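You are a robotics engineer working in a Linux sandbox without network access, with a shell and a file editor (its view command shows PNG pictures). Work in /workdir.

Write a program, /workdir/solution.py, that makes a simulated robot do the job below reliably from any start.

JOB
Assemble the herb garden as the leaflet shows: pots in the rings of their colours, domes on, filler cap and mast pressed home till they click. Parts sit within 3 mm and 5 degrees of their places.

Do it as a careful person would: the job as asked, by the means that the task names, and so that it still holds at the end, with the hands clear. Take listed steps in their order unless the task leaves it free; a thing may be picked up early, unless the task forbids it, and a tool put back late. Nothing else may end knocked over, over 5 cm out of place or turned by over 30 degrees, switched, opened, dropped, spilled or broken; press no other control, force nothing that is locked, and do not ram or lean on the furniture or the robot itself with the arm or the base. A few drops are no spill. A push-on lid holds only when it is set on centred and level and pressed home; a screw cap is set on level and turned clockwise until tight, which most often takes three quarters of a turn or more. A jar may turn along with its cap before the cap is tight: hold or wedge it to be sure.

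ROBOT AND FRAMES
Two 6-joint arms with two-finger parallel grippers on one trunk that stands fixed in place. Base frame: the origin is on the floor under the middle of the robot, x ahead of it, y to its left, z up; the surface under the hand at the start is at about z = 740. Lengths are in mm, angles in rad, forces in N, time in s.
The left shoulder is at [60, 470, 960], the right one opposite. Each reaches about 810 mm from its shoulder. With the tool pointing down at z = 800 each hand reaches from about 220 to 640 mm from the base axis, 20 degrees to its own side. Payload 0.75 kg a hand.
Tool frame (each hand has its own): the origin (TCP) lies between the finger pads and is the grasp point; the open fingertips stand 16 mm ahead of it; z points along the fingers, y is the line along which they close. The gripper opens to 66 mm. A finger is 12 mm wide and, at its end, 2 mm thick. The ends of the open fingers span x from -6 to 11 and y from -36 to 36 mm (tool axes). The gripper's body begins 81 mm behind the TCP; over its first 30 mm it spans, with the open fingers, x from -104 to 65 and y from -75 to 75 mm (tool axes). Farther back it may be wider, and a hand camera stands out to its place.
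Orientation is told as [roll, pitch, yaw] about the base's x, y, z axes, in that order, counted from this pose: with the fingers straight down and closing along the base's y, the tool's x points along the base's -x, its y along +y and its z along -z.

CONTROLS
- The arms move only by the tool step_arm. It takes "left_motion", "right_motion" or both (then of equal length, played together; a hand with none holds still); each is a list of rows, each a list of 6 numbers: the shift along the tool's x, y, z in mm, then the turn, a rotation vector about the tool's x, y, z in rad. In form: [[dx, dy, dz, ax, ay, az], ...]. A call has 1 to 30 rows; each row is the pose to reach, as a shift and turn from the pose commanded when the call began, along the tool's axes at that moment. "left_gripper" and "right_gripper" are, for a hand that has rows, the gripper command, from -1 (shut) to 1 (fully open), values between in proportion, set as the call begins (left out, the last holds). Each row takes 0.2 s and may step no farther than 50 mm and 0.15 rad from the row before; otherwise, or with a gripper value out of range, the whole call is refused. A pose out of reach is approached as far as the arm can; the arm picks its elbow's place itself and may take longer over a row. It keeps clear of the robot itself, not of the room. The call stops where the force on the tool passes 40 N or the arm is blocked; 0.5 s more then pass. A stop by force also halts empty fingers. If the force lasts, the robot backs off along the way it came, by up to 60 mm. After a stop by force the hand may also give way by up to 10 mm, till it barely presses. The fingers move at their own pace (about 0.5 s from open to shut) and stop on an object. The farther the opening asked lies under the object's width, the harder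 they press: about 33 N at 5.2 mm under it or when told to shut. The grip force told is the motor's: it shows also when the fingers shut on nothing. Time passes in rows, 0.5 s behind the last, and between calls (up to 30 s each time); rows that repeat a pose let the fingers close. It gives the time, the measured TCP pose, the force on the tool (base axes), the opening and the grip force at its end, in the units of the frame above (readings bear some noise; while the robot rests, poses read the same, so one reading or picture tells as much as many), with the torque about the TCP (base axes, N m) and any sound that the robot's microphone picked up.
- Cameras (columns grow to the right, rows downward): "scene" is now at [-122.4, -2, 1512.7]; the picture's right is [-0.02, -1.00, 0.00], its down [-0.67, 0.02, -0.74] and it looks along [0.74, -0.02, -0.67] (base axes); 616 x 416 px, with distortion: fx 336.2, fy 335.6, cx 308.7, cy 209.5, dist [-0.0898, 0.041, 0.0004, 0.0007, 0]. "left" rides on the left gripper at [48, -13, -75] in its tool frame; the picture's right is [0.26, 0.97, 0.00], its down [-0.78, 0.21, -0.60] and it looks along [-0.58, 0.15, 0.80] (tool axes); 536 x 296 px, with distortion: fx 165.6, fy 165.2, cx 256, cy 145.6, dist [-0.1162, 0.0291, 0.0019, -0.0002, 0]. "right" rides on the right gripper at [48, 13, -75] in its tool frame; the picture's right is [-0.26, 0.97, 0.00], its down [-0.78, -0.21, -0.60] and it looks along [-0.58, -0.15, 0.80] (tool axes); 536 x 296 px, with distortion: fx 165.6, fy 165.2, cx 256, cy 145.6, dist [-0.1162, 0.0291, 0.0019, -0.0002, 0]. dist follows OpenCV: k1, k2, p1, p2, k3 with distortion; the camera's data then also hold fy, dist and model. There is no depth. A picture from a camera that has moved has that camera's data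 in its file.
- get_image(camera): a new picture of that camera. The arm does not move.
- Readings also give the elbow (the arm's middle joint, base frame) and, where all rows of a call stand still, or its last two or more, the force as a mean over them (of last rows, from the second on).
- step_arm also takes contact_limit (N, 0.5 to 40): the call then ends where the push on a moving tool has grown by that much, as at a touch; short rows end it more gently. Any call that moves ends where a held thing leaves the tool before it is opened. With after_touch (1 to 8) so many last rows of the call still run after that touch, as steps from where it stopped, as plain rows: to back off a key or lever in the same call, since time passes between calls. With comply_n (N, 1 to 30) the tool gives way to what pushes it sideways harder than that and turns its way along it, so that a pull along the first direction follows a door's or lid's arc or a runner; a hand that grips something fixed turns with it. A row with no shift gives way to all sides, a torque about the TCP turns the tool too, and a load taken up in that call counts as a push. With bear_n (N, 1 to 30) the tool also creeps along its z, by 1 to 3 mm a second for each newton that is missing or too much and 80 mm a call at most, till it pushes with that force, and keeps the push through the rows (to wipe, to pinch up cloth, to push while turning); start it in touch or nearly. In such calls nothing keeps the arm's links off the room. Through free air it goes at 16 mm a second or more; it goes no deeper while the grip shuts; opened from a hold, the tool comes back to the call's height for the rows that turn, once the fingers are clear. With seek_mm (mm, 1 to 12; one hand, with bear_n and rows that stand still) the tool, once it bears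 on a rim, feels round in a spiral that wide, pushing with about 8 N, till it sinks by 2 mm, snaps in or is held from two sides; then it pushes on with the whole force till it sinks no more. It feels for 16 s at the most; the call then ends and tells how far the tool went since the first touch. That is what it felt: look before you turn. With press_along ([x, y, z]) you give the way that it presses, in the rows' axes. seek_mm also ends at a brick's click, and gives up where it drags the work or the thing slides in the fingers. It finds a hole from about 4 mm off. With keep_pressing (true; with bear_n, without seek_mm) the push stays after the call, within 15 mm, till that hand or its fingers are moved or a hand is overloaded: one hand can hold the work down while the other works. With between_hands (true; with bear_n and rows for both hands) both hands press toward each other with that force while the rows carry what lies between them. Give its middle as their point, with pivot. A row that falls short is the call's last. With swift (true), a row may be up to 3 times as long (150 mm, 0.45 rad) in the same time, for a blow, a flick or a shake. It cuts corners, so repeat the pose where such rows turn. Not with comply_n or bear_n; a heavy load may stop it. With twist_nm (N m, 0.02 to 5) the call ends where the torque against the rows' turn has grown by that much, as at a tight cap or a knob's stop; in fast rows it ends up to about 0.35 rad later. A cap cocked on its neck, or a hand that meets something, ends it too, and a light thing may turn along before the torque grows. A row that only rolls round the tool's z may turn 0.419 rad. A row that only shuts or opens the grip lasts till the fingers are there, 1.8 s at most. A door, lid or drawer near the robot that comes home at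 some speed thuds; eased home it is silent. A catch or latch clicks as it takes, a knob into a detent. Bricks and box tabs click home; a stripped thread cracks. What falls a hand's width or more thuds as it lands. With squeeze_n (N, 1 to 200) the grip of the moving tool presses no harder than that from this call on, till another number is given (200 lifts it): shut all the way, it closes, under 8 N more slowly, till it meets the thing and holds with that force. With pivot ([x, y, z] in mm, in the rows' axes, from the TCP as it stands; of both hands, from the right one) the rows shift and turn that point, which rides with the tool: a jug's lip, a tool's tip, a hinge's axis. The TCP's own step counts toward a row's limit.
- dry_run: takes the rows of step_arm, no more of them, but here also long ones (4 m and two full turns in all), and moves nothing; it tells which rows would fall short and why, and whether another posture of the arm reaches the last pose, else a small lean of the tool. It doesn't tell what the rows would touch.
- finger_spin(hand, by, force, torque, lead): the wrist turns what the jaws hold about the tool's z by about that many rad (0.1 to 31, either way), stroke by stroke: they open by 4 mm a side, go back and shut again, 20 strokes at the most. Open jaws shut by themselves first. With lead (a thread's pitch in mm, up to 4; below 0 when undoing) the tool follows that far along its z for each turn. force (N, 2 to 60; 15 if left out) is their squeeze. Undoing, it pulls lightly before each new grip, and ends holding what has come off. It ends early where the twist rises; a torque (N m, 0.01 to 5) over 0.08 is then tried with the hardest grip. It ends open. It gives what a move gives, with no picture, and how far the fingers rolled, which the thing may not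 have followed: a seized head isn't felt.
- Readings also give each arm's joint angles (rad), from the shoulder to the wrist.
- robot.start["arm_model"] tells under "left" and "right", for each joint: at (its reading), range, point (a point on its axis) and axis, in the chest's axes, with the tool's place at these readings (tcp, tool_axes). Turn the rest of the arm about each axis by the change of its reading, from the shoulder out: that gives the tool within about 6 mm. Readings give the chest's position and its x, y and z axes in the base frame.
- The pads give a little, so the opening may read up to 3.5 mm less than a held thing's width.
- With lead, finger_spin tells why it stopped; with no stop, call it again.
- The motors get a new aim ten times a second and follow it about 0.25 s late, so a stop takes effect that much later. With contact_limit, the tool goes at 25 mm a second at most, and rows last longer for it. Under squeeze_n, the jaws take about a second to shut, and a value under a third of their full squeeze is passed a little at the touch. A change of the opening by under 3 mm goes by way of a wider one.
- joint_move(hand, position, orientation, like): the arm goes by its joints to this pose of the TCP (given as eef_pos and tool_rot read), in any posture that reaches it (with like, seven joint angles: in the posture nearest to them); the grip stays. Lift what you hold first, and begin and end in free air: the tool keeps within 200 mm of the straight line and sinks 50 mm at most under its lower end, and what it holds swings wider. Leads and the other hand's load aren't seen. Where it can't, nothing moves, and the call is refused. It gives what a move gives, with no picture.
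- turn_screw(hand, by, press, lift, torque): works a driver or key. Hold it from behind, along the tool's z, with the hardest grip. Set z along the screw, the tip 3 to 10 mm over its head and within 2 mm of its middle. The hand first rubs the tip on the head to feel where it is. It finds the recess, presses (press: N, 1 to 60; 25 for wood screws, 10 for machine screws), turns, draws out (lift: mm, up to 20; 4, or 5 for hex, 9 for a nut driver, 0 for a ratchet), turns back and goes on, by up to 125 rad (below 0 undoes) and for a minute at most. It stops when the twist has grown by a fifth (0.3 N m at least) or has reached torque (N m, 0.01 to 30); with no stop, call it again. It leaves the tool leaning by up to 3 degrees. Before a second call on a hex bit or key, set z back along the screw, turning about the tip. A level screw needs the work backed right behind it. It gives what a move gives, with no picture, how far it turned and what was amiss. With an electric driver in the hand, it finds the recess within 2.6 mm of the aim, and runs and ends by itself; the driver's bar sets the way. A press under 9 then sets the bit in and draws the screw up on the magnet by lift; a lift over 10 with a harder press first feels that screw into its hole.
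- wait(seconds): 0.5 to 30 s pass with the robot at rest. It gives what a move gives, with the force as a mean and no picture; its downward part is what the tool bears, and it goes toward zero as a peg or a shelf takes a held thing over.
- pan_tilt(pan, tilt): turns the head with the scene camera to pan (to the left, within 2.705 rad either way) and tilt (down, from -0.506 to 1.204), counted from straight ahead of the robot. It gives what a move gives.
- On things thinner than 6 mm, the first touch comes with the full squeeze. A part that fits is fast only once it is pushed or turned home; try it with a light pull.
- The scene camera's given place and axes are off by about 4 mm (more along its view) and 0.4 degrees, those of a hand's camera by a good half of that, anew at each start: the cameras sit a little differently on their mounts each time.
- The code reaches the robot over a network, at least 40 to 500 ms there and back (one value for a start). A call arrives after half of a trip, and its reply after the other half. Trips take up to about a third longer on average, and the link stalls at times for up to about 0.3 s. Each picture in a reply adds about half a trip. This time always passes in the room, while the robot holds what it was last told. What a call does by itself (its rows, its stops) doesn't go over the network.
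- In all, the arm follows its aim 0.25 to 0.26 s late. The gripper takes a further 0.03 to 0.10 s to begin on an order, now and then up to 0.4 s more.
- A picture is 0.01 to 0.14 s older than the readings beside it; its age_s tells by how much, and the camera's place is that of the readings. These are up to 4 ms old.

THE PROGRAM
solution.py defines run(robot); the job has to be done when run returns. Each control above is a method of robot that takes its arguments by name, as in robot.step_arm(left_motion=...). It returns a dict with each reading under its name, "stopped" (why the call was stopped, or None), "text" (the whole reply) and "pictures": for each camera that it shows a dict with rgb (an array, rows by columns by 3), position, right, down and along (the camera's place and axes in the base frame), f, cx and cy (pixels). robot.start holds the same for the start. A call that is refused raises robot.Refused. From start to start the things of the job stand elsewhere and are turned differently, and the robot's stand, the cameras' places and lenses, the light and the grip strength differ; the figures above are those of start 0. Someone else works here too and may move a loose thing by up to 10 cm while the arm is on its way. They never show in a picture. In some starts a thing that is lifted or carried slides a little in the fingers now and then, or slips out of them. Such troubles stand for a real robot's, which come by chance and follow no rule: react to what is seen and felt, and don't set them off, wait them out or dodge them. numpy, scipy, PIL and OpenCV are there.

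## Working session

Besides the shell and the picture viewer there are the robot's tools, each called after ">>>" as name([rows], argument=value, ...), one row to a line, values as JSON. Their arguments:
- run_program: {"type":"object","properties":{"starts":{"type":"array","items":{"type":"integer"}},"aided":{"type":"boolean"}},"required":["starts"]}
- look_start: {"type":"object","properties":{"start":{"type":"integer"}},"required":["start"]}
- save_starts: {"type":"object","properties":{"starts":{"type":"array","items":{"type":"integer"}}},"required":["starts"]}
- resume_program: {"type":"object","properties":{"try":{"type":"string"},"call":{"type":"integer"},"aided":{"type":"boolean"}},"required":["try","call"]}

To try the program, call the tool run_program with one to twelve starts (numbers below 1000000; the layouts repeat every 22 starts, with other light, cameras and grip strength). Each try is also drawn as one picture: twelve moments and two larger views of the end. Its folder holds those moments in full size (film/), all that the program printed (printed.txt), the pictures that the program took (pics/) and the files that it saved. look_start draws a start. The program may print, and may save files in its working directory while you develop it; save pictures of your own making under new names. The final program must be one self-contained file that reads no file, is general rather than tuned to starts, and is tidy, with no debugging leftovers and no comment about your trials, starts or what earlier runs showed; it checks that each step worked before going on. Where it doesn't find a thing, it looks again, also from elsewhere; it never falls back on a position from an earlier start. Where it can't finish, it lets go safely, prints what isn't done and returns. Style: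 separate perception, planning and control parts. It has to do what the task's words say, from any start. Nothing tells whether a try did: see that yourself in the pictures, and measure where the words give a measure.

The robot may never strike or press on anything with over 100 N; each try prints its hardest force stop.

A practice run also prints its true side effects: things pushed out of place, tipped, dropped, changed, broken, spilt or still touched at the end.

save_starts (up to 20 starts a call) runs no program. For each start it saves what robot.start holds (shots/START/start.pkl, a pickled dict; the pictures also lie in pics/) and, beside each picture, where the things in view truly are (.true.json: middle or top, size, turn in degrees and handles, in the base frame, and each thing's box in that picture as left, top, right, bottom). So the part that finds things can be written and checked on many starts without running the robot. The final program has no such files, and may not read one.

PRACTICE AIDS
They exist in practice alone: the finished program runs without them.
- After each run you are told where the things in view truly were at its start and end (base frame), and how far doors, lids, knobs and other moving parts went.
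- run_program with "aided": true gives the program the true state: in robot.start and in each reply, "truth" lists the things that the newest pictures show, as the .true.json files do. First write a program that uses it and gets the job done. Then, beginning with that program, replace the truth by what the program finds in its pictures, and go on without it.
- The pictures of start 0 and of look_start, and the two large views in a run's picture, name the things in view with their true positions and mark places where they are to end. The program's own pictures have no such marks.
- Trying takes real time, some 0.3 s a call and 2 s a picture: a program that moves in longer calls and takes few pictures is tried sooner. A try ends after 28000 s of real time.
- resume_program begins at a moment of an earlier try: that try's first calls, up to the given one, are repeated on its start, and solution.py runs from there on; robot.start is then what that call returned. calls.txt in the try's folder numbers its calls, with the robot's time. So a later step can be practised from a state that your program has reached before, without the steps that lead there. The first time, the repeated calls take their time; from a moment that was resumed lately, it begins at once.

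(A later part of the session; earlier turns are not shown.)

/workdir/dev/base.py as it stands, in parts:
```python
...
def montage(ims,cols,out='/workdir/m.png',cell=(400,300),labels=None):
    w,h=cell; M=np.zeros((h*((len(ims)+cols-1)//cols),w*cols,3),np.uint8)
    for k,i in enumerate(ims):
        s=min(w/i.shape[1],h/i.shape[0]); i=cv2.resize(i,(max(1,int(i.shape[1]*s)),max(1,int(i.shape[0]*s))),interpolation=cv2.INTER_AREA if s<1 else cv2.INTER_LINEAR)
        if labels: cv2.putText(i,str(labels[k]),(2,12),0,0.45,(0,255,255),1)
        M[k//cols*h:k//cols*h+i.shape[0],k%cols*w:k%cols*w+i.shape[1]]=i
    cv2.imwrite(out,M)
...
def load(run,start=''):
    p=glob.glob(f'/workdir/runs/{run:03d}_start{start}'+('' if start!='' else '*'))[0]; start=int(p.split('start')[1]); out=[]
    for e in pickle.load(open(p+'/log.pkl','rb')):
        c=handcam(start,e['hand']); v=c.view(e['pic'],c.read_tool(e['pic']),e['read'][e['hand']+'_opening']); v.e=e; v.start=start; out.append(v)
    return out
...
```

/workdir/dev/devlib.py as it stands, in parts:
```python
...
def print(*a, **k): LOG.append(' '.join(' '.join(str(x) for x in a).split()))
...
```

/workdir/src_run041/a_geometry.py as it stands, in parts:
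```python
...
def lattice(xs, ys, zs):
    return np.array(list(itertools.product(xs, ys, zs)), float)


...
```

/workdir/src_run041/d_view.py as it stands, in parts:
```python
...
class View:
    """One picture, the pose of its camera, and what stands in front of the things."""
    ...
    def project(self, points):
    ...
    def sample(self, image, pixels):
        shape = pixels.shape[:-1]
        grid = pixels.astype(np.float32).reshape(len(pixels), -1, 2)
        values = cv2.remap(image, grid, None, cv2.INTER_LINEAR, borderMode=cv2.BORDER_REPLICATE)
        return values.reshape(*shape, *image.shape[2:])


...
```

View /workdir/m.png

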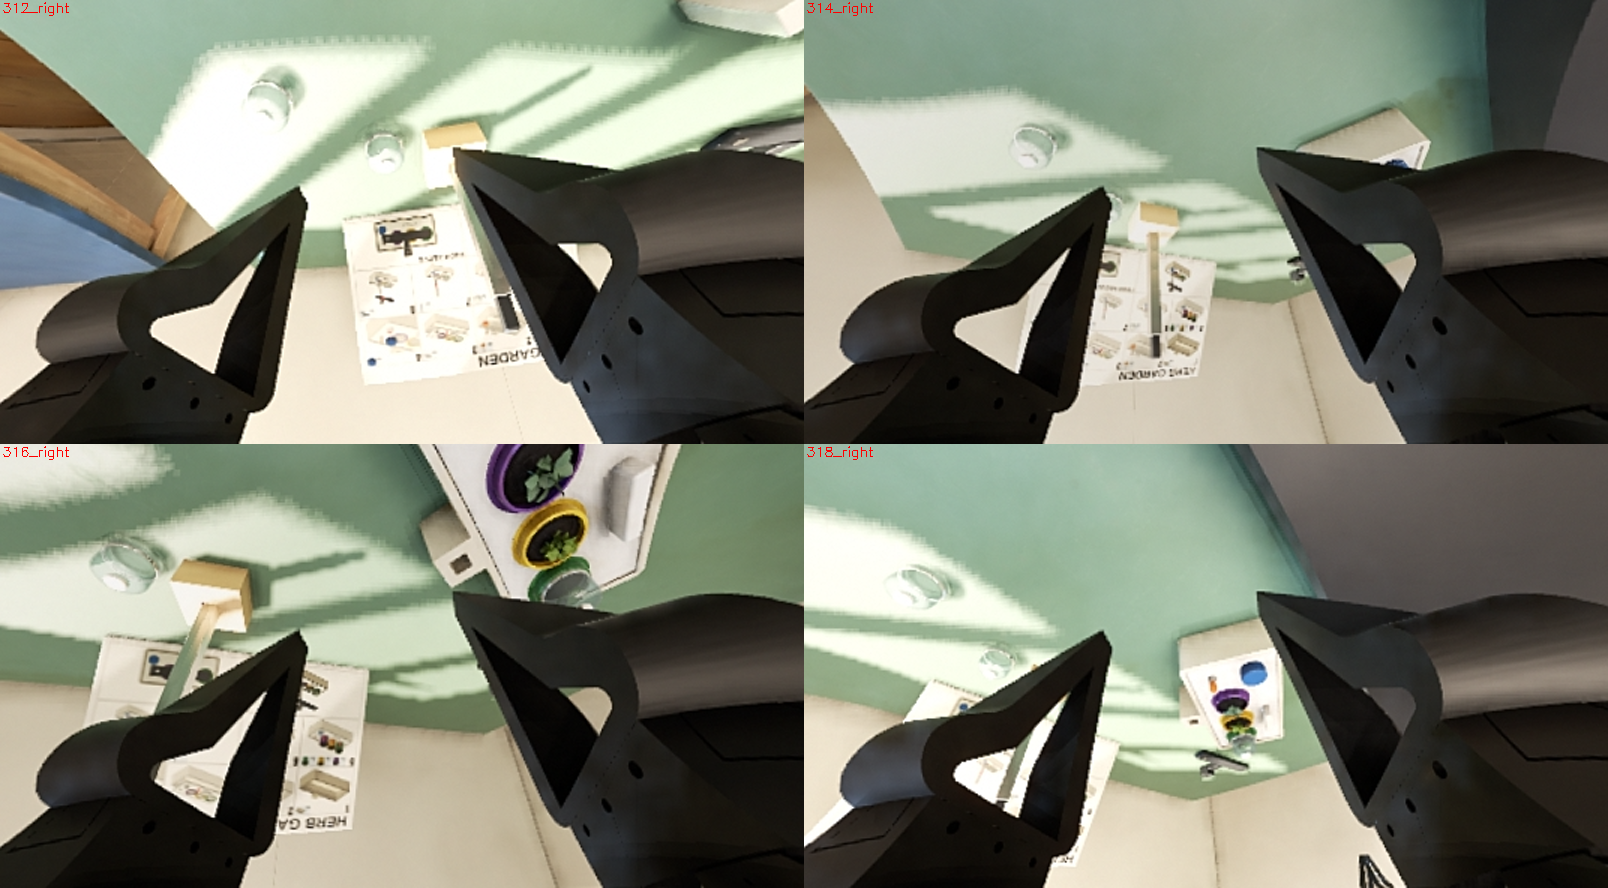

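>>> save_starts(starts=[1000,1001,1002,1003,1004,1005,1006,1007,1008,1009,1010,1011,1012,1013,1014,1015,1016,1017,1018,1019])

```text
shots/1000: start.pkl, pics/000_scene.true.json, pics/000_right.true.json, pics/000_left.true.json
shots/1001: start.pkl, pics/000_scene.true.json, pics/000_right.true.json, pics/000_left.true.json
shots/1002: start.pkl, pics/000_scene.true.json, pics/000_right.true.json, pics/000_left.true.json
shots/1003: start.pkl, pics/000_scene.true.json, pics/000_right.true.json, pics/000_left.true.json
shots/1004: start.pkl, pics/000_scene.true.json, pics/000_right.true.json, pics/000_left.true.json
shots/1005: start.pkl, pics/000_scene.true.json, pics/000_right.true.json, pics/000_left.true.json
shots/1006: start.pkl, pics/000_scene.true.json, pics/000_right.true.json, pics/000_left.true.json
shots/1007: start.pkl, pics/000_scene.true.json, pics/000_right.true.json, pics/000_left.true.json
shots/1008: start.pkl, pics/000_scene.true.json, pics/000_right.true.json, pics/000_left.true.json
shots/1009: start.pkl, pics/000_scene.true.json, pics/000_right.true.json, pics/000_left.true.json
shots/1010: start.pkl, pics/000_scene.true.json, pics/000_right.true.json, pics/000_left.true.json
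shots/1011: start.pkl, pics/000_scene.true.json, pics/000_right.true.json, pics/000_left.true.json
shots/1012: start.pkl, pics/000_scene.true.json, pics/000_right.true.json, pics/000_left.true.json
shots/1013: start.pkl, pics/000_scene.true.json, pics/000_right.true.json, pics/000_left.true.json
shots/1014: start.pkl, pics/000_scene.true.json, pics/000_right.true.json, pics/000_left.true.json
shots/1015: start.pkl, pics/000_scene.true.json, pics/000_right.true.json, pics/000_left.true.json
shots/1016: start.pkl, pics/000_scene.true.json, pics/000_right.true.json, pics/000_left.true.json
shots/1017: start.pkl, pics/000_scene.true.json, pics/000_right.true.json, pics/000_left.true.json
shots/1018: start.pkl, pics/000_scene.true.json, pics/000_right.true.json, pics/000_left.true.json
shots/1019: start.pkl, pics/000_scene.true.json, pics/000_right.true.json, pics/000_left.true.json
```

```bash
cd /workdir; cat src/b_shape.py; sed -n 1,60p src/c_parts.py; du -sh shots/1000; df -h /workdir | tail -1; nproc
```

```text
# ======================================================================
# Part models
# ======================================================================

# Weights on log(red, green, blue): the value drops when one leaves a face of that colour.
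TINT = {
    "bright": (1.0, 1.0, 1.0),
    "dark": (-0.7, -0.7, -0.7),
    "rim": (3.0, -1.0, 1.0),
    "pale": (5.0, -4.0, 0.0),
    "green": (-2.0, 2.5, -1.2),
    "yellow": (1.0, 0.7, -1.7),
    "purple": (1.0, -2.4, 1.2),
    "blue": (-1.5, 0.0, 1.5),
    "orange": (2.0, -0.8, -1.2),
    "any": (0.0, 0.0, 0.0),
}


class Shape:
    """The edges that a camera can see on a part, and the solids that make it up.

    The part's origin is the middle of its foot, with z up.
    """

    def __init__(self, spacing):
        self.spacing = spacing
        self.edges = []
        self.creases = []
        self.flanks = []
        self.bands = []
        self.solids = []
        self.marks = []

    def _add(self, points, tangents, outward, tint, weight):
        points, tangents, outward, tint = np.broadcast_arrays(
            points, tangents, outward, np.array(TINT[tint]))
        return np.c_[points, tangents, outward, tint, np.full(len(points), weight)]

    def _segment(self, a, b, outward, tint, weight):
        a, b = np.array(a, float), np.array(b, float)
        count = max(3, int(norm(b - a) / self.spacing))
        points = a + (b - a) * (np.arange(count)[:, None] + 0.5) / count
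        return self._add(points, unit(b - a), outward, tint, weight)

    def line(self, a, b, outward, tint, weight=1.0):
        """The border of a face with that tint; outward points away from the face."""
        self.edges.append(self._segment(a, b, outward, tint, weight))

    def rectangle(self, xs, ys, z, tint, side=1, corner=1.0, weight=1.0):
        """A level rectangle with the tinted face inside (side 1) or outside (side -1)."""
        for x, y, sign in zip(xs, ys, (-side, side)):
            self.line((x, ys[0] + corner, z), (x, ys[1] - corner, z), sign * X, tint, weight)
            self.line((xs[0] + corner, y, z), (xs[1] - corner, y, z), sign * Y, tint, weight)

    def block(self, xs, ys, zs, tint, rounding=0.0, weight=1.0, ridged=False):
        """A solid box. Unless it is ridged, its faces look alike and only its outline shows."""
        limits = np.array([xs, ys, zs]) + np.array([rounding, -rounding])
        for along, i, j in itertools.product(range(3), (0, 1), (0, 1)):
            first, second = (along + 1) % 3, (along + 2) % 3
            ends = limits.T.copy()
            ends[:, first], ends[:, second] = limits[first, i], limits[second, j]
            faces = np.eye(3)[[first, second]] * [[2 * i - 1], [2 * j - 1]]
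            self.creases.append((self._segment(*ends, faces.sum(0), tint, weight), faces, rounding, ridged))
        self.solids.append(box(*limits + 0.7 * np.array([-rounding, rounding])))

    def _spokes(self, radius):
        turns = np.linspace(0, 2 * np.pi, max(16, int(2 * np.pi * radius / self.spacing)), endpoint=False)
        return np.c_[np.cos(turns), np.sin(turns), 0 * turns]

    def circle(self, radius, z, tint, side=1, centre=(0, 0), weight=1.0):
        radial = self._spokes(radius)
        self.edges.append(self._add(radial * radius + (*centre, z), np.cross(Z, radial),
                                    side * radial, tint, weight))

    def flank(self, low, high, tint):
        """The two outlines of a cone about the z axis between two (radius, height) pairs."""
        self.flanks.append((low, high, tint))

    def band(self, corners, tint):
        """The two outlines of a ring about the z axis whose section has those (radius, height) corners."""
        radial = self._spokes(corners[0][0])
        self.bands.append((np.stack([radial * r + Z * z for r, z in corners], 1), np.cross(Z, radial), tint))

    def mark(self, colour, weight, *points):
        """Points at which a picture shows that colour; with a weight below zero, where it does not."""
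        self.marks.append((colour, weight, np.vstack(points).astype(float)))

    def seen_from(self, eye):
        """Rows of point, tangent, outward direction, tint and weight, and which are in sight."""
        rows = list(self.edges)
        for edge, faces, rounding, ridged in self.creases:
            facing = unit(faces @ (eye - edge[0, :3]))
            if facing.prod() < 0 or (ridged and facing.min() > 0.17):
                rows.append(np.c_[edge[:, :3] + rounding * unit(np.abs(facing[::-1]) @ faces), edge[:, 3:]])
        for (r0, z0), (r1, z1), tint in self.flanks:
            radius_at_eye = r0 + (r1 - r0) * (eye[2] - z0) / (z1 - z0)
            spread = np.arccos(np.clip(radius_at_eye / max(norm(eye[:2]), 1e-6), -1, 1))
            for sign in (-1, 1):
                angle = np.arctan2(eye[1], eye[0]) + sign * spread
                radial = np.array([np.cos(angle), np.sin(angle), 0])
                rows.append(self._segment(radial * r0 + Z * z0, radial * r1 + Z * z1,
                                          radial, tint, float(0.05 < spread < np.pi - 0.05)))
        for corners, tangents, tint in self.bands:
            across = unit(np.cross(tangents, corners[:, 0] - eye))
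            for outward in (across, -across):
                outmost = np.einsum("nkj,nj->nk", corners, outward).argmax(1)
                rows.append(self._add(corners[np.arange(len(corners)), outmost], tangents, outward, tint, 1.0))
        rows = np.vstack(rows)
        return rows, ~self.hides(rows[:, :3], eye, -0.4) & (rows[:, 12] > 0)

    def hull_points(self):
        """Points on the solids, close enough together to test for contact."""
        points = [solid.points for solid in self.solids]
        for solid in self.solids:
            points += [np.linspace(a, b, int(norm(b - a) / 15) + 2)
                       for a, b in itertools.combinations(solid.points, 2)
                       if len(solid.points) == 8 and np.count_nonzero(a - b) == 1]
        return np.unique(np.vstack(points), axis=0)

    @cached_property
    def bounds(self):
        points = np.vstack([solid.points for solid in self.solids])
        return points.min(0), points.max(0)

    def lowest(self, T):
        return min(apply(T, solid.points)[:, 2].min() for solid in self.solids)

    def middle(self, T):
        return apply(T, np.mean(self.bounds, axis=0))

    def resting(self, tilt):
        """The pose in which the shape rests on the table at the origin, tipped about its x axis (degrees)."""
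        T = pose(rotation=rot(X * tilt * DEG))
        return shifted(T, (0, -self.middle(T)[1], TABLE_Z - self.lowest(T)) if tilt else TABLE_Z * Z)

    def width_at(self, point, direction):
        """How thick the shape is along a line through the point."""
        steps = np.arange(-40, 40, 0.5)
        line = point + np.outer(steps, direction)
        return 0.5 * np.any([solid.distance(line) < 0 for solid in self.solids], axis=0).sum()

    def hides(self, points, eye, grow):
        hidden = np.zeros(len(points), bool)
        for solid in self.solids:
            hidden |= solid.hides(points, eye, grow)
        return hidden


# A finger as convex pieces in the tool frame, with y counted outward from its pad.
FINGER = [
    Solid([(x, y, 15.6) for x in (-1.2, 8.4) for y in (0, 3.2)]
          + [(x, y, z) for x, z in ((-25, -52), (20, -40)) for y in (5.5, 26.5)]),
    Solid([(16 + 10.5 * np.cos(a), y, -50 + 10.5 * np.sin(a))
           for a in np.arange(12) * np.pi / 6 for y in (6.5, 26.6)]),
    box((-18.5, 19), (7, 26.5), (-85, -45)),
]


def finger_outline(opening):
    """The straight stretches of both fingers' outlines, as a hand's camera sees them."""
    shape = Shape(2.0)
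    stretches = [((-1.24, -0.27, 15), (-23.81, 5.95, -48), (-1, -0.5, 0)),
                 ((-0.24, -0.27, 15.71), (7.7, -0.27, 15.71), (0, -1, 0)),
                 ((8.7, 3.04, 15), (16.29, 18.1, -22), (1, 0, 0.3)),
                 ((-18.14, 7.3, -59), (-18.14, 7.3, -66), (-1, -0.5, 0)),
                 ((25.52, 14, -44), (25.52, 25, -44), (1, 0, 1))]
    for mirror in ((1, 1, 1), (1, -1, 1)):
        for a, b, outward in stretches:
            shape.line((a + Y * opening / 2) * mirror, (b + Y * opening / 2) * mirror,
                       np.multiply(outward, mirror), "dark")
    return shape


RIM_Z = 72.0
LEDGE_Z = 62.0
GAUGE_XY = (104.0, 30.0)
SOCKET_XY = (0.0, 88.0)
NECK_XY = (104.0, -28.0)
RING_XY = {"green": (-92.0, 14.0), "yellow": (-26.0, 14.0), "purple": (40.0, 14.0)}
DECK_TOP = 6.0
HANDLE_XY = (-26.0, -40.0)
TENON_Z = 200.0


def trough_shape():
    shape = Shape(4.0)
    shape.rectangle((-140, 140), (-70, 70), RIM_Z, "rim", corner=10)
    shape.rectangle((-133, 133), (-63, 63), RIM_Z, "bright", side=-1, corner=3)
    shape.rectangle((-140, 140), (-70, 70), 0, "pale", corner=10, weight=0.5)
    shape.line((-19, 107, RIM_Z), (19, 107, RIM_Z), Y, "rim")
    shape.rectangle((-8.5, 8.5), (79.5, 96.5), RIM_Z, "bright", side=-1, weight=2)
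    shape.circle(16.2, 22.4, "bright", side=-1, centre=GAUGE_XY, weight=0.5)
    shape.circle(19.2, 22.4, "bright", centre=GAUGE_XY, weight=0.5)
    for side in (1, -1):
        shape.line((19 * side, 72, RIM_Z), (19 * side, 107, RIM_Z), side * X, "rim")
        for thickness, top in ((7, RIM_Z), (13, LEDGE_Z)):
            shape.solids += [box((140 * side, (140 - thickness) * side), (-70, 70), (0, top)),
                             box((-140, 140), (70 * side, (70 - thickness) * side), (0, top))]
    shape.solids += [box((-139, 139), (-69, 69), (-1, 3)), box((-19, 19), (70, 107), (0, RIM_Z))]
    along = np.linspace(-130, 130, 7)
    shape.mark("pale", 2, lattice(along, (-60, -20, 20, 60), (RIM_Z,)), lattice(along, (-66,), (12,)))
    shape.mark("table", 1, lattice(along, (-86,), (0,)), lattice((-156, 156), (-20, 20, 60), (RIM_Z,)))
    shape.mark("table", 0.3, lattice((-120, -80, -45, 45, 80, 120), (84,), (RIM_Z,)))
    return shape


2.4M	shots/1000
/dev/vda        252G   18G   64G  23% /
2
```

```bash
cd /workdir/dev; cat > sun.py <<'E'
from base import *
import os
seen={}
for d in sorted(glob.glob('/workdir/runs/*_start*'))+glob.glob('/workdir/shots/*'):
    s=int(d.split('start')[-1]) if 'start' in d else int(d.split('/')[-1])
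    if os.path.exists(d+'/pics/000_scene.png'): seen[s]=d
out=[]
for s,d in seen.items():
    p=json.load(open(d+'/pics/000_scene.json')); p['rgb']=cv2.imread(d+'/pics/000_scene.png')[:,:,::-1].copy(); v=View(p)
    px=v.project(lattice(np.arange(450,700,10),np.arange(-600,-380,10),(740,))); c=v.sample(v.rgb,px[None])[0]
    px=v.project(lattice(np.arange(250,880,10),np.arange(-600,600,10),(740,))); c2=v.sample(v.rgb,px[None])[0]
    out.append((np.percentile(c[:,1],85),np.median(c2[:,1]),s))
out.sort(reverse=True); print(len(out)); print([(int(a),int(b),s) for a,b,s in out[:30]]); print(np.percentile([o[0] for o in out],[0,5,25,50,75,90,95]))
print([(int(a),int(b),s) for a,b,s in sorted(out,key=lambda o:o[1])[:8]])
ims=[cv2.imread(seen[s]+'/pics/000_scene.png')[90:330,60:560] for _,_,s in out[:10]+out[-2:]]
montage(ims,3,cell=(520,250),labels=[s for _,_,s in out[:10]+out[-2:]])
E
python sun.py
```

```text
118
[(249, 169, 377), (249, 166, 518), (237, 175, 374), (231, 141, 1008), (228, 161, 1000), (214, 161, 382), (210, 186, 519), (209, 151, 1011), (207, 187, 2), (203, 147, 407), (199, 174, 404), (198, 122, 512), (196, 148, 505), (196, 145, 17), (194, 165, 1009), (193, 158, 381), (192, 165, 1017), (192, 175, 394), (190, 164, 515), (188, 158, 11), (185, 158, 514), (185, 161, 369), (184, 142, 20), (183, 162, 368), (183, 169, 520), (180, 162, 1013), (179, 154, 501), (178, 158, 10), (178, 157, 392), (178, 143, 387)]
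[108.46 137.24 152.56 162.44 178.04 197.03 211.3 ]
[(108, 84, 1010), (147, 90, 516), (121, 91, 364), (122, 104, 386), (137, 105, 1007), (130, 106, 1014), (147, 110, 380), (146, 110, 1002)]
```

View /workdir/m.png

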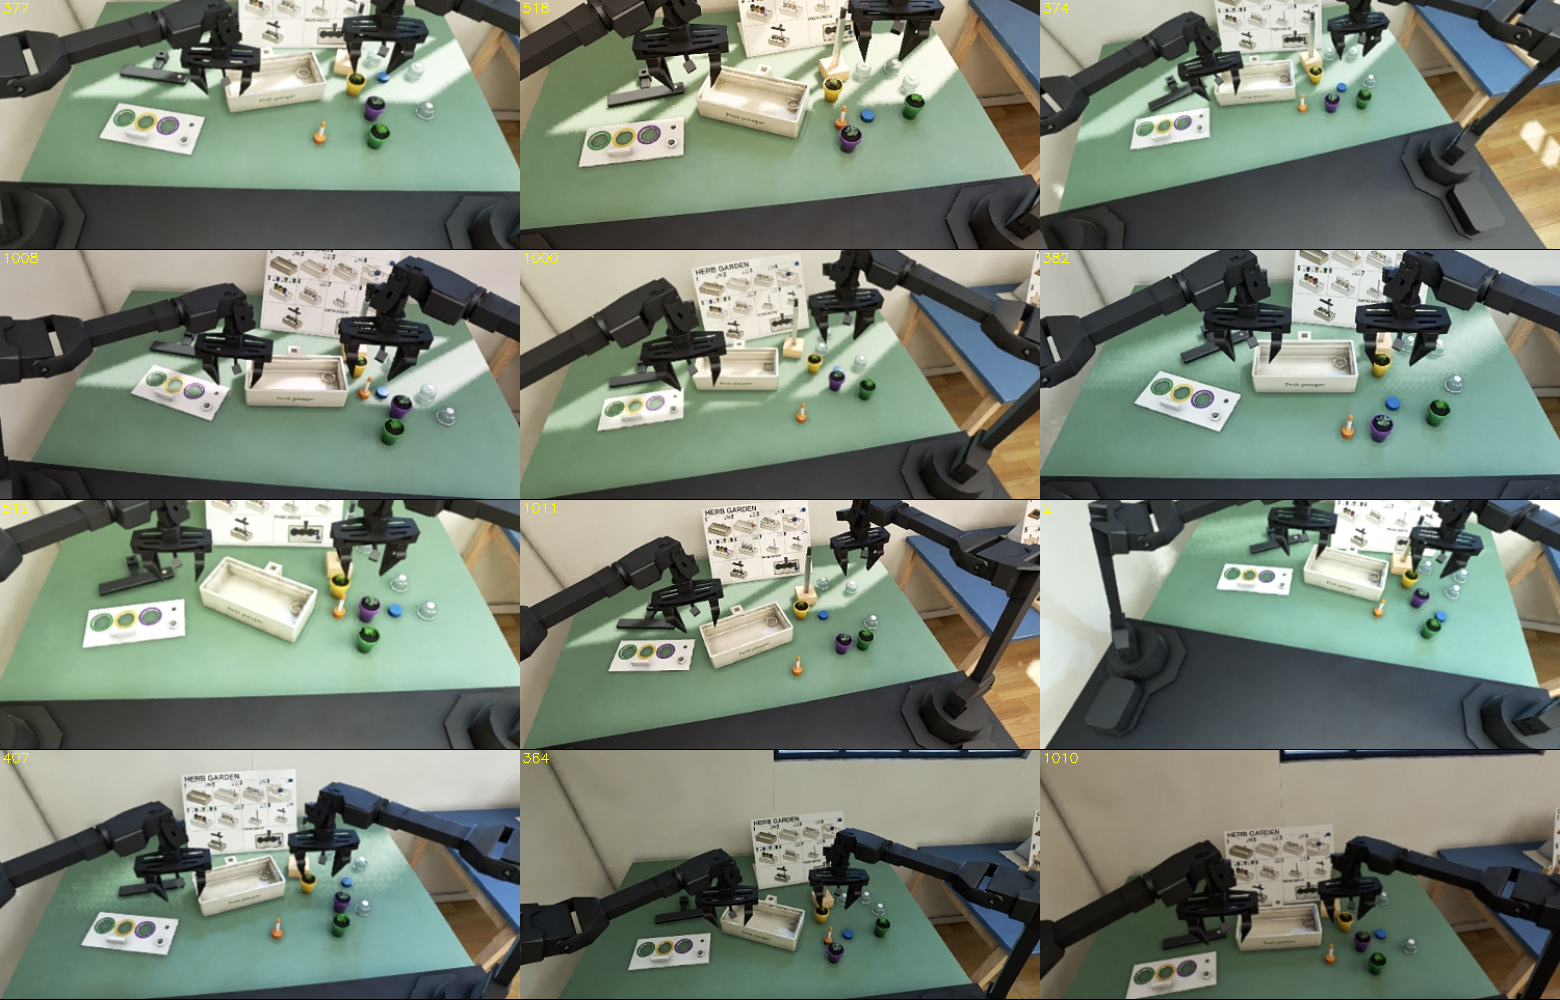

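>>> save_starts(starts=[1020,1021,1022,1023,1024,1025,1026,1027,1028,1029,1030,1031,1032,1033,1034,1035,1036,1037,1038,1039])

```text
shots/1020: start.pkl, pics/000_scene.true.json, pics/000_right.true.json, pics/000_left.true.json
shots/1021: start.pkl, pics/000_scene.true.json, pics/000_right.true.json, pics/000_left.true.json
shots/1022: start.pkl, pics/000_scene.true.json, pics/000_right.true.json, pics/000_left.true.json
shots/1023: start.pkl, pics/000_scene.true.json, pics/000_right.true.json, pics/000_left.true.json
shots/1024: start.pkl, pics/000_scene.true.json, pics/000_right.true.json, pics/000_left.true.json
shots/1025: start.pkl, pics/000_scene.true.json, pics/000_right.true.json, pics/000_left.true.json
shots/1026: start.pkl, pics/000_scene.true.json, pics/000_right.true.json, pics/000_left.true.json
shots/1027: start.pkl, pics/000_scene.true.json, pics/000_right.true.json, pics/000_left.true.json
shots/1028: start.pkl, pics/000_scene.true.json, pics/000_right.true.json, pics/000_left.true.json
shots/1029: start.pkl, pics/000_scene.true.json, pics/000_right.true.json, pics/000_left.true.json
shots/1030: start.pkl, pics/000_scene.true.json, pics/000_right.true.json, pics/000_left.true.json
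shots/1031: start.pkl, pics/000_scene.true.json, pics/000_right.true.json, pics/000_left.true.json
shots/1032: start.pkl, pics/000_scene.true.json, pics/000_right.true.json, pics/000_left.true.json
shots/1033: start.pkl, pics/000_scene.true.json, pics/000_right.true.json, pics/000_left.true.json
shots/1034: start.pkl, pics/000_scene.true.json, pics/000_right.true.json, pics/000_left.true.json
shots/1035: start.pkl, pics/000_scene.true.json, pics/000_right.true.json, pics/000_left.true.json
shots/1036: start.pkl, pics/000_scene.true.json, pics/000_right.true.json, pics/000_left.true.json
shots/1037: start.pkl, pics/000_scene.true.json, pics/000_right.true.json, pics/000_left.true.json
shots/1038: start.pkl, pics/000_scene.true.json, pics/000_right.true.json, pics/000_left.true.json
shots/1039: start.pkl, pics/000_scene.true.json, pics/000_right.true.json, pics/000_left.true.json
```

>>> save_starts(starts=[1040,1041,1042,1043,1044,1045,1046,1047,1048,1049,1050,1051,1052,1053,1054,1055,1056,1057,1058,1059])

```text
shots/1040: start.pkl, pics/000_scene.true.json, pics/000_right.true.json, pics/000_left.true.json
shots/1041: start.pkl, pics/000_scene.true.json, pics/000_right.true.json, pics/000_left.true.json
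shots/1042: start.pkl, pics/000_scene.true.json, pics/000_right.true.json, pics/000_left.true.json
shots/1043: start.pkl, pics/000_scene.true.json, pics/000_right.true.json, pics/000_left.true.json
shots/1044: start.pkl, pics/000_scene.true.json, pics/000_right.true.json, pics/000_left.true.json
shots/1045: start.pkl, pics/000_scene.true.json, pics/000_right.true.json, pics/000_left.true.json
shots/1046: start.pkl, pics/000_scene.true.json, pics/000_right.true.json, pics/000_left.true.json
shots/1047: start.pkl, pics/000_scene.true.json, pics/000_right.true.json, pics/000_left.true.json
shots/1048: start.pkl, pics/000_scene.true.json, pics/000_right.true.json, pics/000_left.true.json
shots/1049: start.pkl, pics/000_scene.true.json, pics/000_right.true.json, pics/000_left.true.json
shots/1050: start.pkl, pics/000_scene.true.json, pics/000_right.true.json, pics/000_left.true.json
shots/1051: start.pkl, pics/000_scene.true.json, pics/000_right.true.json, pics/000_left.true.json
shots/1052: start.pkl, pics/000_scene.true.json, pics/000_right.true.json, pics/000_left.true.json
shots/1053: start.pkl, pics/000_scene.true.json, pics/000_right.true.json, pics/000_left.true.json
shots/1054: start.pkl, pics/000_scene.true.json, pics/000_right.true.json, pics/000_left.true.json
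shots/1055: start.pkl, pics/000_scene.true.json, pics/000_right.true.json, pics/000_left.true.json
shots/1056: start.pkl, pics/000_scene.true.json, pics/000_right.true.json, pics/000_left.true.json
shots/1057: start.pkl, pics/000_scene.true.json, pics/000_right.true.json, pics/000_left.true.json
shots/1058: start.pkl, pics/000_scene.true.json, pics/000_right.true.json, pics/000_left.true.json
shots/1059: start.pkl, pics/000_scene.true.json, pics/000_right.true.json, pics/000_left.true.json
```

>>> save_starts(starts=[1060,1061,1062,1063,1064,1065,1066,1067,1068,1069,1070,1071,1072,1073,1074,1075,1076,1077,1078,1079])

```text
shots/1060: start.pkl, pics/000_scene.true.json, pics/000_right.true.json, pics/000_left.true.json
shots/1061: start.pkl, pics/000_scene.true.json, pics/000_right.true.json, pics/000_left.true.json
shots/1062: start.pkl, pics/000_scene.true.json, pics/000_right.true.json, pics/000_left.true.json
shots/1063: start.pkl, pics/000_scene.true.json, pics/000_right.true.json, pics/000_left.true.json
shots/1064: start.pkl, pics/000_scene.true.json, pics/000_right.true.json, pics/000_left.true.json
shots/1065: start.pkl, pics/000_scene.true.json, pics/000_right.true.json, pics/000_left.true.json
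shots/1066: start.pkl, pics/000_scene.true.json, pics/000_right.true.json, pics/000_left.true.json
shots/1067: start.pkl, pics/000_scene.true.json, pics/000_right.true.json, pics/000_left.true.json
shots/1068: start.pkl, pics/000_scene.true.json, pics/000_right.true.json, pics/000_left.true.json
shots/1069: start.pkl, pics/000_scene.true.json, pics/000_right.true.json, pics/000_left.true.json
shots/1070: start.pkl, pics/000_scene.true.json, pics/000_right.true.json, pics/000_left.true.json
shots/1071: start.pkl, pics/000_scene.true.json, pics/000_right.true.json, pics/000_left.true.json
shots/1072: start.pkl, pics/000_scene.true.json, pics/000_right.true.json, pics/000_left.true.json
shots/1073: start.pkl, pics/000_scene.true.json, pics/000_right.true.json, pics/000_left.true.json
shots/1074: start.pkl, pics/000_scene.true.json, pics/000_right.true.json, pics/000_left.true.json
shots/1075: start.pkl, pics/000_scene.true.json, pics/000_right.true.json, pics/000_left.true.json
shots/1076: start.pkl, pics/000_scene.true.json, pics/000_right.true.json, pics/000_left.true.json
shots/1077: start.pkl, pics/000_scene.true.json, pics/000_right.true.json, pics/000_left.true.json
shots/1078: start.pkl, pics/000_scene.true.json, pics/000_right.true.json, pics/000_left.true.json
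shots/1079: start.pkl, pics/000_scene.true.json, pics/000_right.true.json, pics/000_left.true.json
```

>>> save_starts(starts=[1080,1081,1082,1083,1084,1085,1086,1087,1088,1089,1090,1091,1092,1093,1094,1095,1096,1097,1098,1099])

```text
shots/1080: start.pkl, pics/000_scene.true.json, pics/000_right.true.json, pics/000_left.true.json
shots/1081: start.pkl, pics/000_scene.true.json, pics/000_right.true.json, pics/000_left.true.json
shots/1082: start.pkl, pics/000_scene.true.json, pics/000_right.true.json, pics/000_left.true.json
shots/1083: start.pkl, pics/000_scene.true.json, pics/000_right.true.json, pics/000_left.true.json
shots/1084: start.pkl, pics/000_scene.true.json, pics/000_right.true.json, pics/000_left.true.json
shots/1085: start.pkl, pics/000_scene.true.json, pics/000_right.true.json, pics/000_left.true.json
shots/1086: start.pkl, pics/000_scene.true.json, pics/000_right.true.json, pics/000_left.true.json
shots/1087: start.pkl, pics/000_scene.true.json, pics/000_right.true.json, pics/000_left.true.json
shots/1088: start.pkl, pics/000_scene.true.json, pics/000_right.true.json, pics/000_left.true.json
shots/1089: start.pkl, pics/000_scene.true.json, pics/000_right.true.json, pics/000_left.true.json
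shots/1090: start.pkl, pics/000_scene.true.json, pics/000_right.true.json, pics/000_left.true.json
shots/1091: start.pkl, pics/000_scene.true.json, pics/000_right.true.json, pics/000_left.true.json
shots/1092: start.pkl, pics/000_scene.true.json, pics/000_right.true.json, pics/000_left.true.json
shots/1093: start.pkl, pics/000_scene.true.json, pics/000_right.true.json, pics/000_left.true.json
shots/1094: start.pkl, pics/000_scene.true.json, pics/000_right.true.json, pics/000_left.true.json
shots/1095: start.pkl, pics/000_scene.true.json, pics/000_right.true.json, pics/000_left.true.json
shots/1096: start.pkl, pics/000_scene.true.json, pics/000_right.true.json, pics/000_left.true.json
shots/1097: start.pkl, pics/000_scene.true.json, pics/000_right.true.json, pics/000_left.true.json
shots/1098: start.pkl, pics/000_scene.true.json, pics/000_right.true.json, pics/000_left.true.json
shots/1099: start.pkl, pics/000_scene.true.json, pics/000_right.true.json, pics/000_left.true.json
```

>>> save_starts(starts=[1100,1101,1102,1103,1104,1105,1106,1107,1108,1109,1110,1111,1112,1113,1114,1115,1116,1117,1118,1119])

```text
shots/1100: start.pkl, pics/000_scene.true.json, pics/000_right.true.json, pics/000_left.true.json
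shots/1101: start.pkl, pics/000_scene.true.json, pics/000_right.true.json, pics/000_left.true.json
shots/1102: start.pkl, pics/000_scene.true.json, pics/000_right.true.json, pics/000_left.true.json
shots/1103: start.pkl, pics/000_scene.true.json, pics/000_right.true.json, pics/000_left.true.json
shots/1104: start.pkl, pics/000_scene.true.json, pics/000_right.true.json, pics/000_left.true.json
shots/1105: start.pkl, pics/000_scene.true.json, pics/000_right.true.json, pics/000_left.true.json
shots/1106: start.pkl, pics/000_scene.true.json, pics/000_right.true.json, pics/000_left.true.json
shots/1107: start.pkl, pics/000_scene.true.json, pics/000_right.true.json, pics/000_left.true.json
shots/1108: start.pkl, pics/000_scene.true.json, pics/000_right.true.json, pics/000_left.true.json
shots/1109: start.pkl, pics/000_scene.true.json, pics/000_right.true.json, pics/000_left.true.json
shots/1110: start.pkl, pics/000_scene.true.json, pics/000_right.true.json, pics/000_left.true.json
shots/1111: start.pkl, pics/000_scene.true.json, pics/000_right.true.json, pics/000_left.true.json
shots/1112: start.pkl, pics/000_scene.true.json, pics/000_right.true.json, pics/000_left.true.json
shots/1113: start.pkl, pics/000_scene.true.json, pics/000_right.true.json, pics/000_left.true.json
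shots/1114: start.pkl, pics/000_scene.true.json, pics/000_right.true.json, pics/000_left.true.json
shots/1115: start.pkl, pics/000_scene.true.json, pics/000_right.true.json, pics/000_left.true.json
shots/1116: start.pkl, pics/000_scene.true.json, pics/000_right.true.json, pics/000_left.true.json
shots/1117: start.pkl, pics/000_scene.true.json, pics/000_right.true.json, pics/000_left.true.json
shots/1118: start.pkl, pics/000_scene.true.json, pics/000_right.true.json, pics/000_left.true.json
shots/1119: start.pkl, pics/000_scene.true.json, pics/000_right.true.json, pics/000_left.true.json
```

>>> save_starts(starts=[1120,1121,1122,1123,1124,1125,1126,1127,1128,1129,1130,1131,1132,1133,1134,1135,1136,1137,1138,1139])

```text
shots/1120: start.pkl, pics/000_scene.true.json, pics/000_right.true.json, pics/000_left.true.json
shots/1121: start.pkl, pics/000_scene.true.json, pics/000_right.true.json, pics/000_left.true.json
shots/1122: start.pkl, pics/000_scene.true.json, pics/000_right.true.json, pics/000_left.true.json
shots/1123: start.pkl, pics/000_scene.true.json, pics/000_right.true.json, pics/000_left.true.json
shots/1124: start.pkl, pics/000_scene.true.json, pics/000_right.true.json, pics/000_left.true.json
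shots/1125: start.pkl, pics/000_scene.true.json, pics/000_right.true.json, pics/000_left.true.json
shots/1126: start.pkl, pics/000_scene.true.json, pics/000_right.true.json, pics/000_left.true.json
shots/1127: start.pkl, pics/000_scene.true.json, pics/000_right.true.json, pics/000_left.true.json
shots/1128: start.pkl, pics/000_scene.true.json, pics/000_right.true.json, pics/000_left.true.json
shots/1129: start.pkl, pics/000_scene.true.json, pics/000_right.true.json, pics/000_left.true.json
shots/1130: start.pkl, pics/000_scene.true.json, pics/000_right.true.json, pics/000_left.true.json
shots/1131: start.pkl, pics/000_scene.true.json, pics/000_right.true.json, pics/000_left.true.json
shots/1132: start.pkl, pics/000_scene.true.json, pics/000_right.true.json, pics/000_left.true.json
shots/1133: start.pkl, pics/000_scene.true.json, pics/000_right.true.json, pics/000_left.true.json
shots/1134: start.pkl, pics/000_scene.true.json, pics/000_right.true.json, pics/000_left.true.json
shots/1135: start.pkl, pics/000_scene.true.json, pics/000_right.true.json, pics/000_left.true.json
shots/1136: start.pkl, pics/000_scene.true.json, pics/000_right.true.json, pics/000_left.true.json
shots/1137: start.pkl, pics/000_scene.true.json, pics/000_right.true.json, pics/000_left.true.json
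shots/1138: start.pkl, pics/000_scene.true.json, pics/000_right.true.json, pics/000_left.true.json
shots/1139: start.pkl, pics/000_scene.true.json, pics/000_right.true.json, pics/000_left.true.json
```

>>> save_starts(starts=[1140,1141,1142,1143,1144,1145,1146,1147,1148,1149,1150,1151,1152,1153,1154,1155,1156,1157,1158,1159])

```text
shots/1140: start.pkl, pics/000_scene.true.json, pics/000_right.true.json, pics/000_left.true.json
shots/1141: start.pkl, pics/000_scene.true.json, pics/000_right.true.json, pics/000_left.true.json
shots/1142: start.pkl, pics/000_scene.true.json, pics/000_right.true.json, pics/000_left.true.json
shots/1143: start.pkl, pics/000_scene.true.json, pics/000_right.true.json, pics/000_left.true.json
shots/1144: start.pkl, pics/000_scene.true.json, pics/000_right.true.json, pics/000_left.true.json
shots/1145: start.pkl, pics/000_scene.true.json, pics/000_right.true.json, pics/000_left.true.json
shots/1146: start.pkl, pics/000_scene.true.json, pics/000_right.true.json, pics/000_left.true.json
shots/1147: start.pkl, pics/000_scene.true.json, pics/000_right.true.json, pics/000_left.true.json
shots/1148: start.pkl, pics/000_scene.true.json, pics/000_right.true.json, pics/000_left.true.json
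shots/1149: start.pkl, pics/000_scene.true.json, pics/000_right.true.json, pics/000_left.true.json
shots/1150: start.pkl, pics/000_scene.true.json, pics/000_right.true.json, pics/000_left.true.json
shots/1151: start.pkl, pics/000_scene.true.json, pics/000_right.true.json, pics/000_left.true.json
shots/1152: start.pkl, pics/000_scene.true.json, pics/000_right.true.json, pics/000_left.true.json
shots/1153: start.pkl, pics/000_scene.true.json, pics/000_right.true.json, pics/000_left.true.json
shots/1154: start.pkl, pics/000_scene.true.json, pics/000_right.true.json, pics/000_left.true.json
shots/1155: start.pkl, pics/000_scene.true.json, pics/000_right.true.json, pics/000_left.true.json
shots/1156: start.pkl, pics/000_scene.true.json, pics/000_right.true.json, pics/000_left.true.json
shots/1157: start.pkl, pics/000_scene.true.json, pics/000_right.true.json, pics/000_left.true.json
shots/1158: start.pkl, pics/000_scene.true.json, pics/000_right.true.json, pics/000_left.true.json
shots/1159: start.pkl, pics/000_scene.true.json, pics/000_right.true.json, pics/000_left.true.json
```

>>> save_starts(starts=[1160,1161,1162,1163,1164,1165,1166,1167,1168,1169,1170,1171,1172,1173,1174,1175,1176,1177,1178,1179])

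```text
shots/1160: start.pkl, pics/000_scene.true.json, pics/000_right.true.json, pics/000_left.true.json
shots/1161: start.pkl, pics/000_scene.true.json, pics/000_right.true.json, pics/000_left.true.json
shots/1162: start.pkl, pics/000_scene.true.json, pics/000_right.true.json, pics/000_left.true.json
shots/1163: start.pkl, pics/000_scene.true.json, pics/000_right.true.json, pics/000_left.true.json
shots/1164: start.pkl, pics/000_scene.true.json, pics/000_right.true.json, pics/000_left.true.json
shots/1165: start.pkl, pics/000_scene.true.json, pics/000_right.true.json, pics/000_left.true.json
shots/1166: start.pkl, pics/000_scene.true.json, pics/000_right.true.json, pics/000_left.true.json
shots/1167: start.pkl, pics/000_scene.true.json, pics/000_right.true.json, pics/000_left.true.json
shots/1168: start.pkl, pics/000_scene.true.json, pics/000_right.true.json, pics/000_left.true.json
shots/1169: start.pkl, pics/000_scene.true.json, pics/000_right.true.json, pics/000_left.true.json
shots/1170: start.pkl, pics/000_scene.true.json, pics/000_right.true.json, pics/000_left.true.json
shots/1171: start.pkl, pics/000_scene.true.json, pics/000_right.true.json, pics/000_left.true.json
shots/1172: start.pkl, pics/000_scene.true.json, pics/000_right.true.json, pics/000_left.true.json
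shots/1173: start.pkl, pics/000_scene.true.json, pics/000_right.true.json, pics/000_left.true.json
shots/1174: start.pkl, pics/000_scene.true.json, pics/000_right.true.json, pics/000_left.true.json
shots/1175: start.pkl, pics/000_scene.true.json, pics/000_right.true.json, pics/000_left.true.json
shots/1176: start.pkl, pics/000_scene.true.json, pics/000_right.true.json, pics/000_left.true.json
shots/1177: start.pkl, pics/000_scene.true.json, pics/000_right.true.json, pics/000_left.true.json
shots/1178: start.pkl, pics/000_scene.true.json, pics/000_right.true.json, pics/000_left.true.json
shots/1179: start.pkl, pics/000_scene.true.json, pics/000_right.true.json, pics/000_left.true.json
```

>>> save_starts(starts=[1180,1181,1182,1183,1184,1185,1186,1187,1188,1189,1190,1191,1192,1193,1194,1195,1196,1197,1198,1199])

```text
shots/1180: start.pkl, pics/000_scene.true.json, pics/000_right.true.json, pics/000_left.true.json
shots/1181: start.pkl, pics/000_scene.true.json, pics/000_right.true.json, pics/000_left.true.json
shots/1182: start.pkl, pics/000_scene.true.json, pics/000_right.true.json, pics/000_left.true.json
shots/1183: start.pkl, pics/000_scene.true.json, pics/000_right.true.json, pics/000_left.true.json
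shots/1184: start.pkl, pics/000_scene.true.json, pics/000_right.true.json, pics/000_left.true.json
shots/1185: start.pkl, pics/000_scene.true.json, pics/000_right.true.json, pics/000_left.true.json
shots/1186: start.pkl, pics/000_scene.true.json, pics/000_right.true.json, pics/000_left.true.json
shots/1187: start.pkl, pics/000_scene.true.json, pics/000_right.true.json, pics/000_left.true.json
shots/1188: start.pkl, pics/000_scene.true.json, pics/000_right.true.json, pics/000_left.true.json
shots/1189: start.pkl, pics/000_scene.true.json, pics/000_right.true.json, pics/000_left.true.json
shots/1190: start.pkl, pics/000_scene.true.json, pics/000_right.true.json, pics/000_left.true.json
shots/1191: start.pkl, pics/000_scene.true.json, pics/000_right.true.json, pics/000_left.true.json
shots/1192: start.pkl, pics/000_scene.true.json, pics/000_right.true.json, pics/000_left.true.json
shots/1193: start.pkl, pics/000_scene.true.json, pics/000_right.true.json, pics/000_left.true.json
shots/1194: start.pkl, pics/000_scene.true.json, pics/000_right.true.json, pics/000_left.true.json
shots/1195: start.pkl, pics/000_scene.true.json, pics/000_right.true.json, pics/000_left.true.json
shots/1196: start.pkl, pics/000_scene.true.json, pics/000_right.true.json, pics/000_left.true.json
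shots/1197: start.pkl, pics/000_scene.true.json, pics/000_right.true.json, pics/000_left.true.json
shots/1198: start.pkl, pics/000_scene.true.json, pics/000_right.true.json, pics/000_left.true.json
shots/1199: start.pkl, pics/000_scene.true.json, pics/000_right.true.json, pics/000_left.true.json
```

```bash
cd /workdir/dev; python sun.py
```

```text
298
[(254, 218, 1070), (254, 144, 1036), (253, 147, 1174), (249, 169, 377), (249, 166, 518), (245, 158, 1035), (239, 135, 1114), (237, 175, 374), (235, 136, 1192), (231, 141, 1008), (231, 141, 1171), (229, 211, 1123), (228, 182, 1168), (228, 157, 1198), (228, 161, 1000), (226, 109, 1090), (216, 143, 1167), (215, 144, 1045), (214, 161, 382), (214, 153, 1061), (210, 186, 519), (209, 151, 1011), (207, 187, 2), (205, 183, 1062), (203, 147, 407), (203, 177, 1122), (199, 174, 404), (199, 176, 1097), (199, 171, 1144), (198, 122, 512)]
[ 91.06 130.93 151.94 162.79 177.92 198.46 227.02]
[(91, 64, 1128), (108, 84, 1010), (119, 89, 1134), (147, 90, 516), (121, 91, 364), (124, 92, 1176), (131, 93, 1125), (128, 95, 1185)]
```

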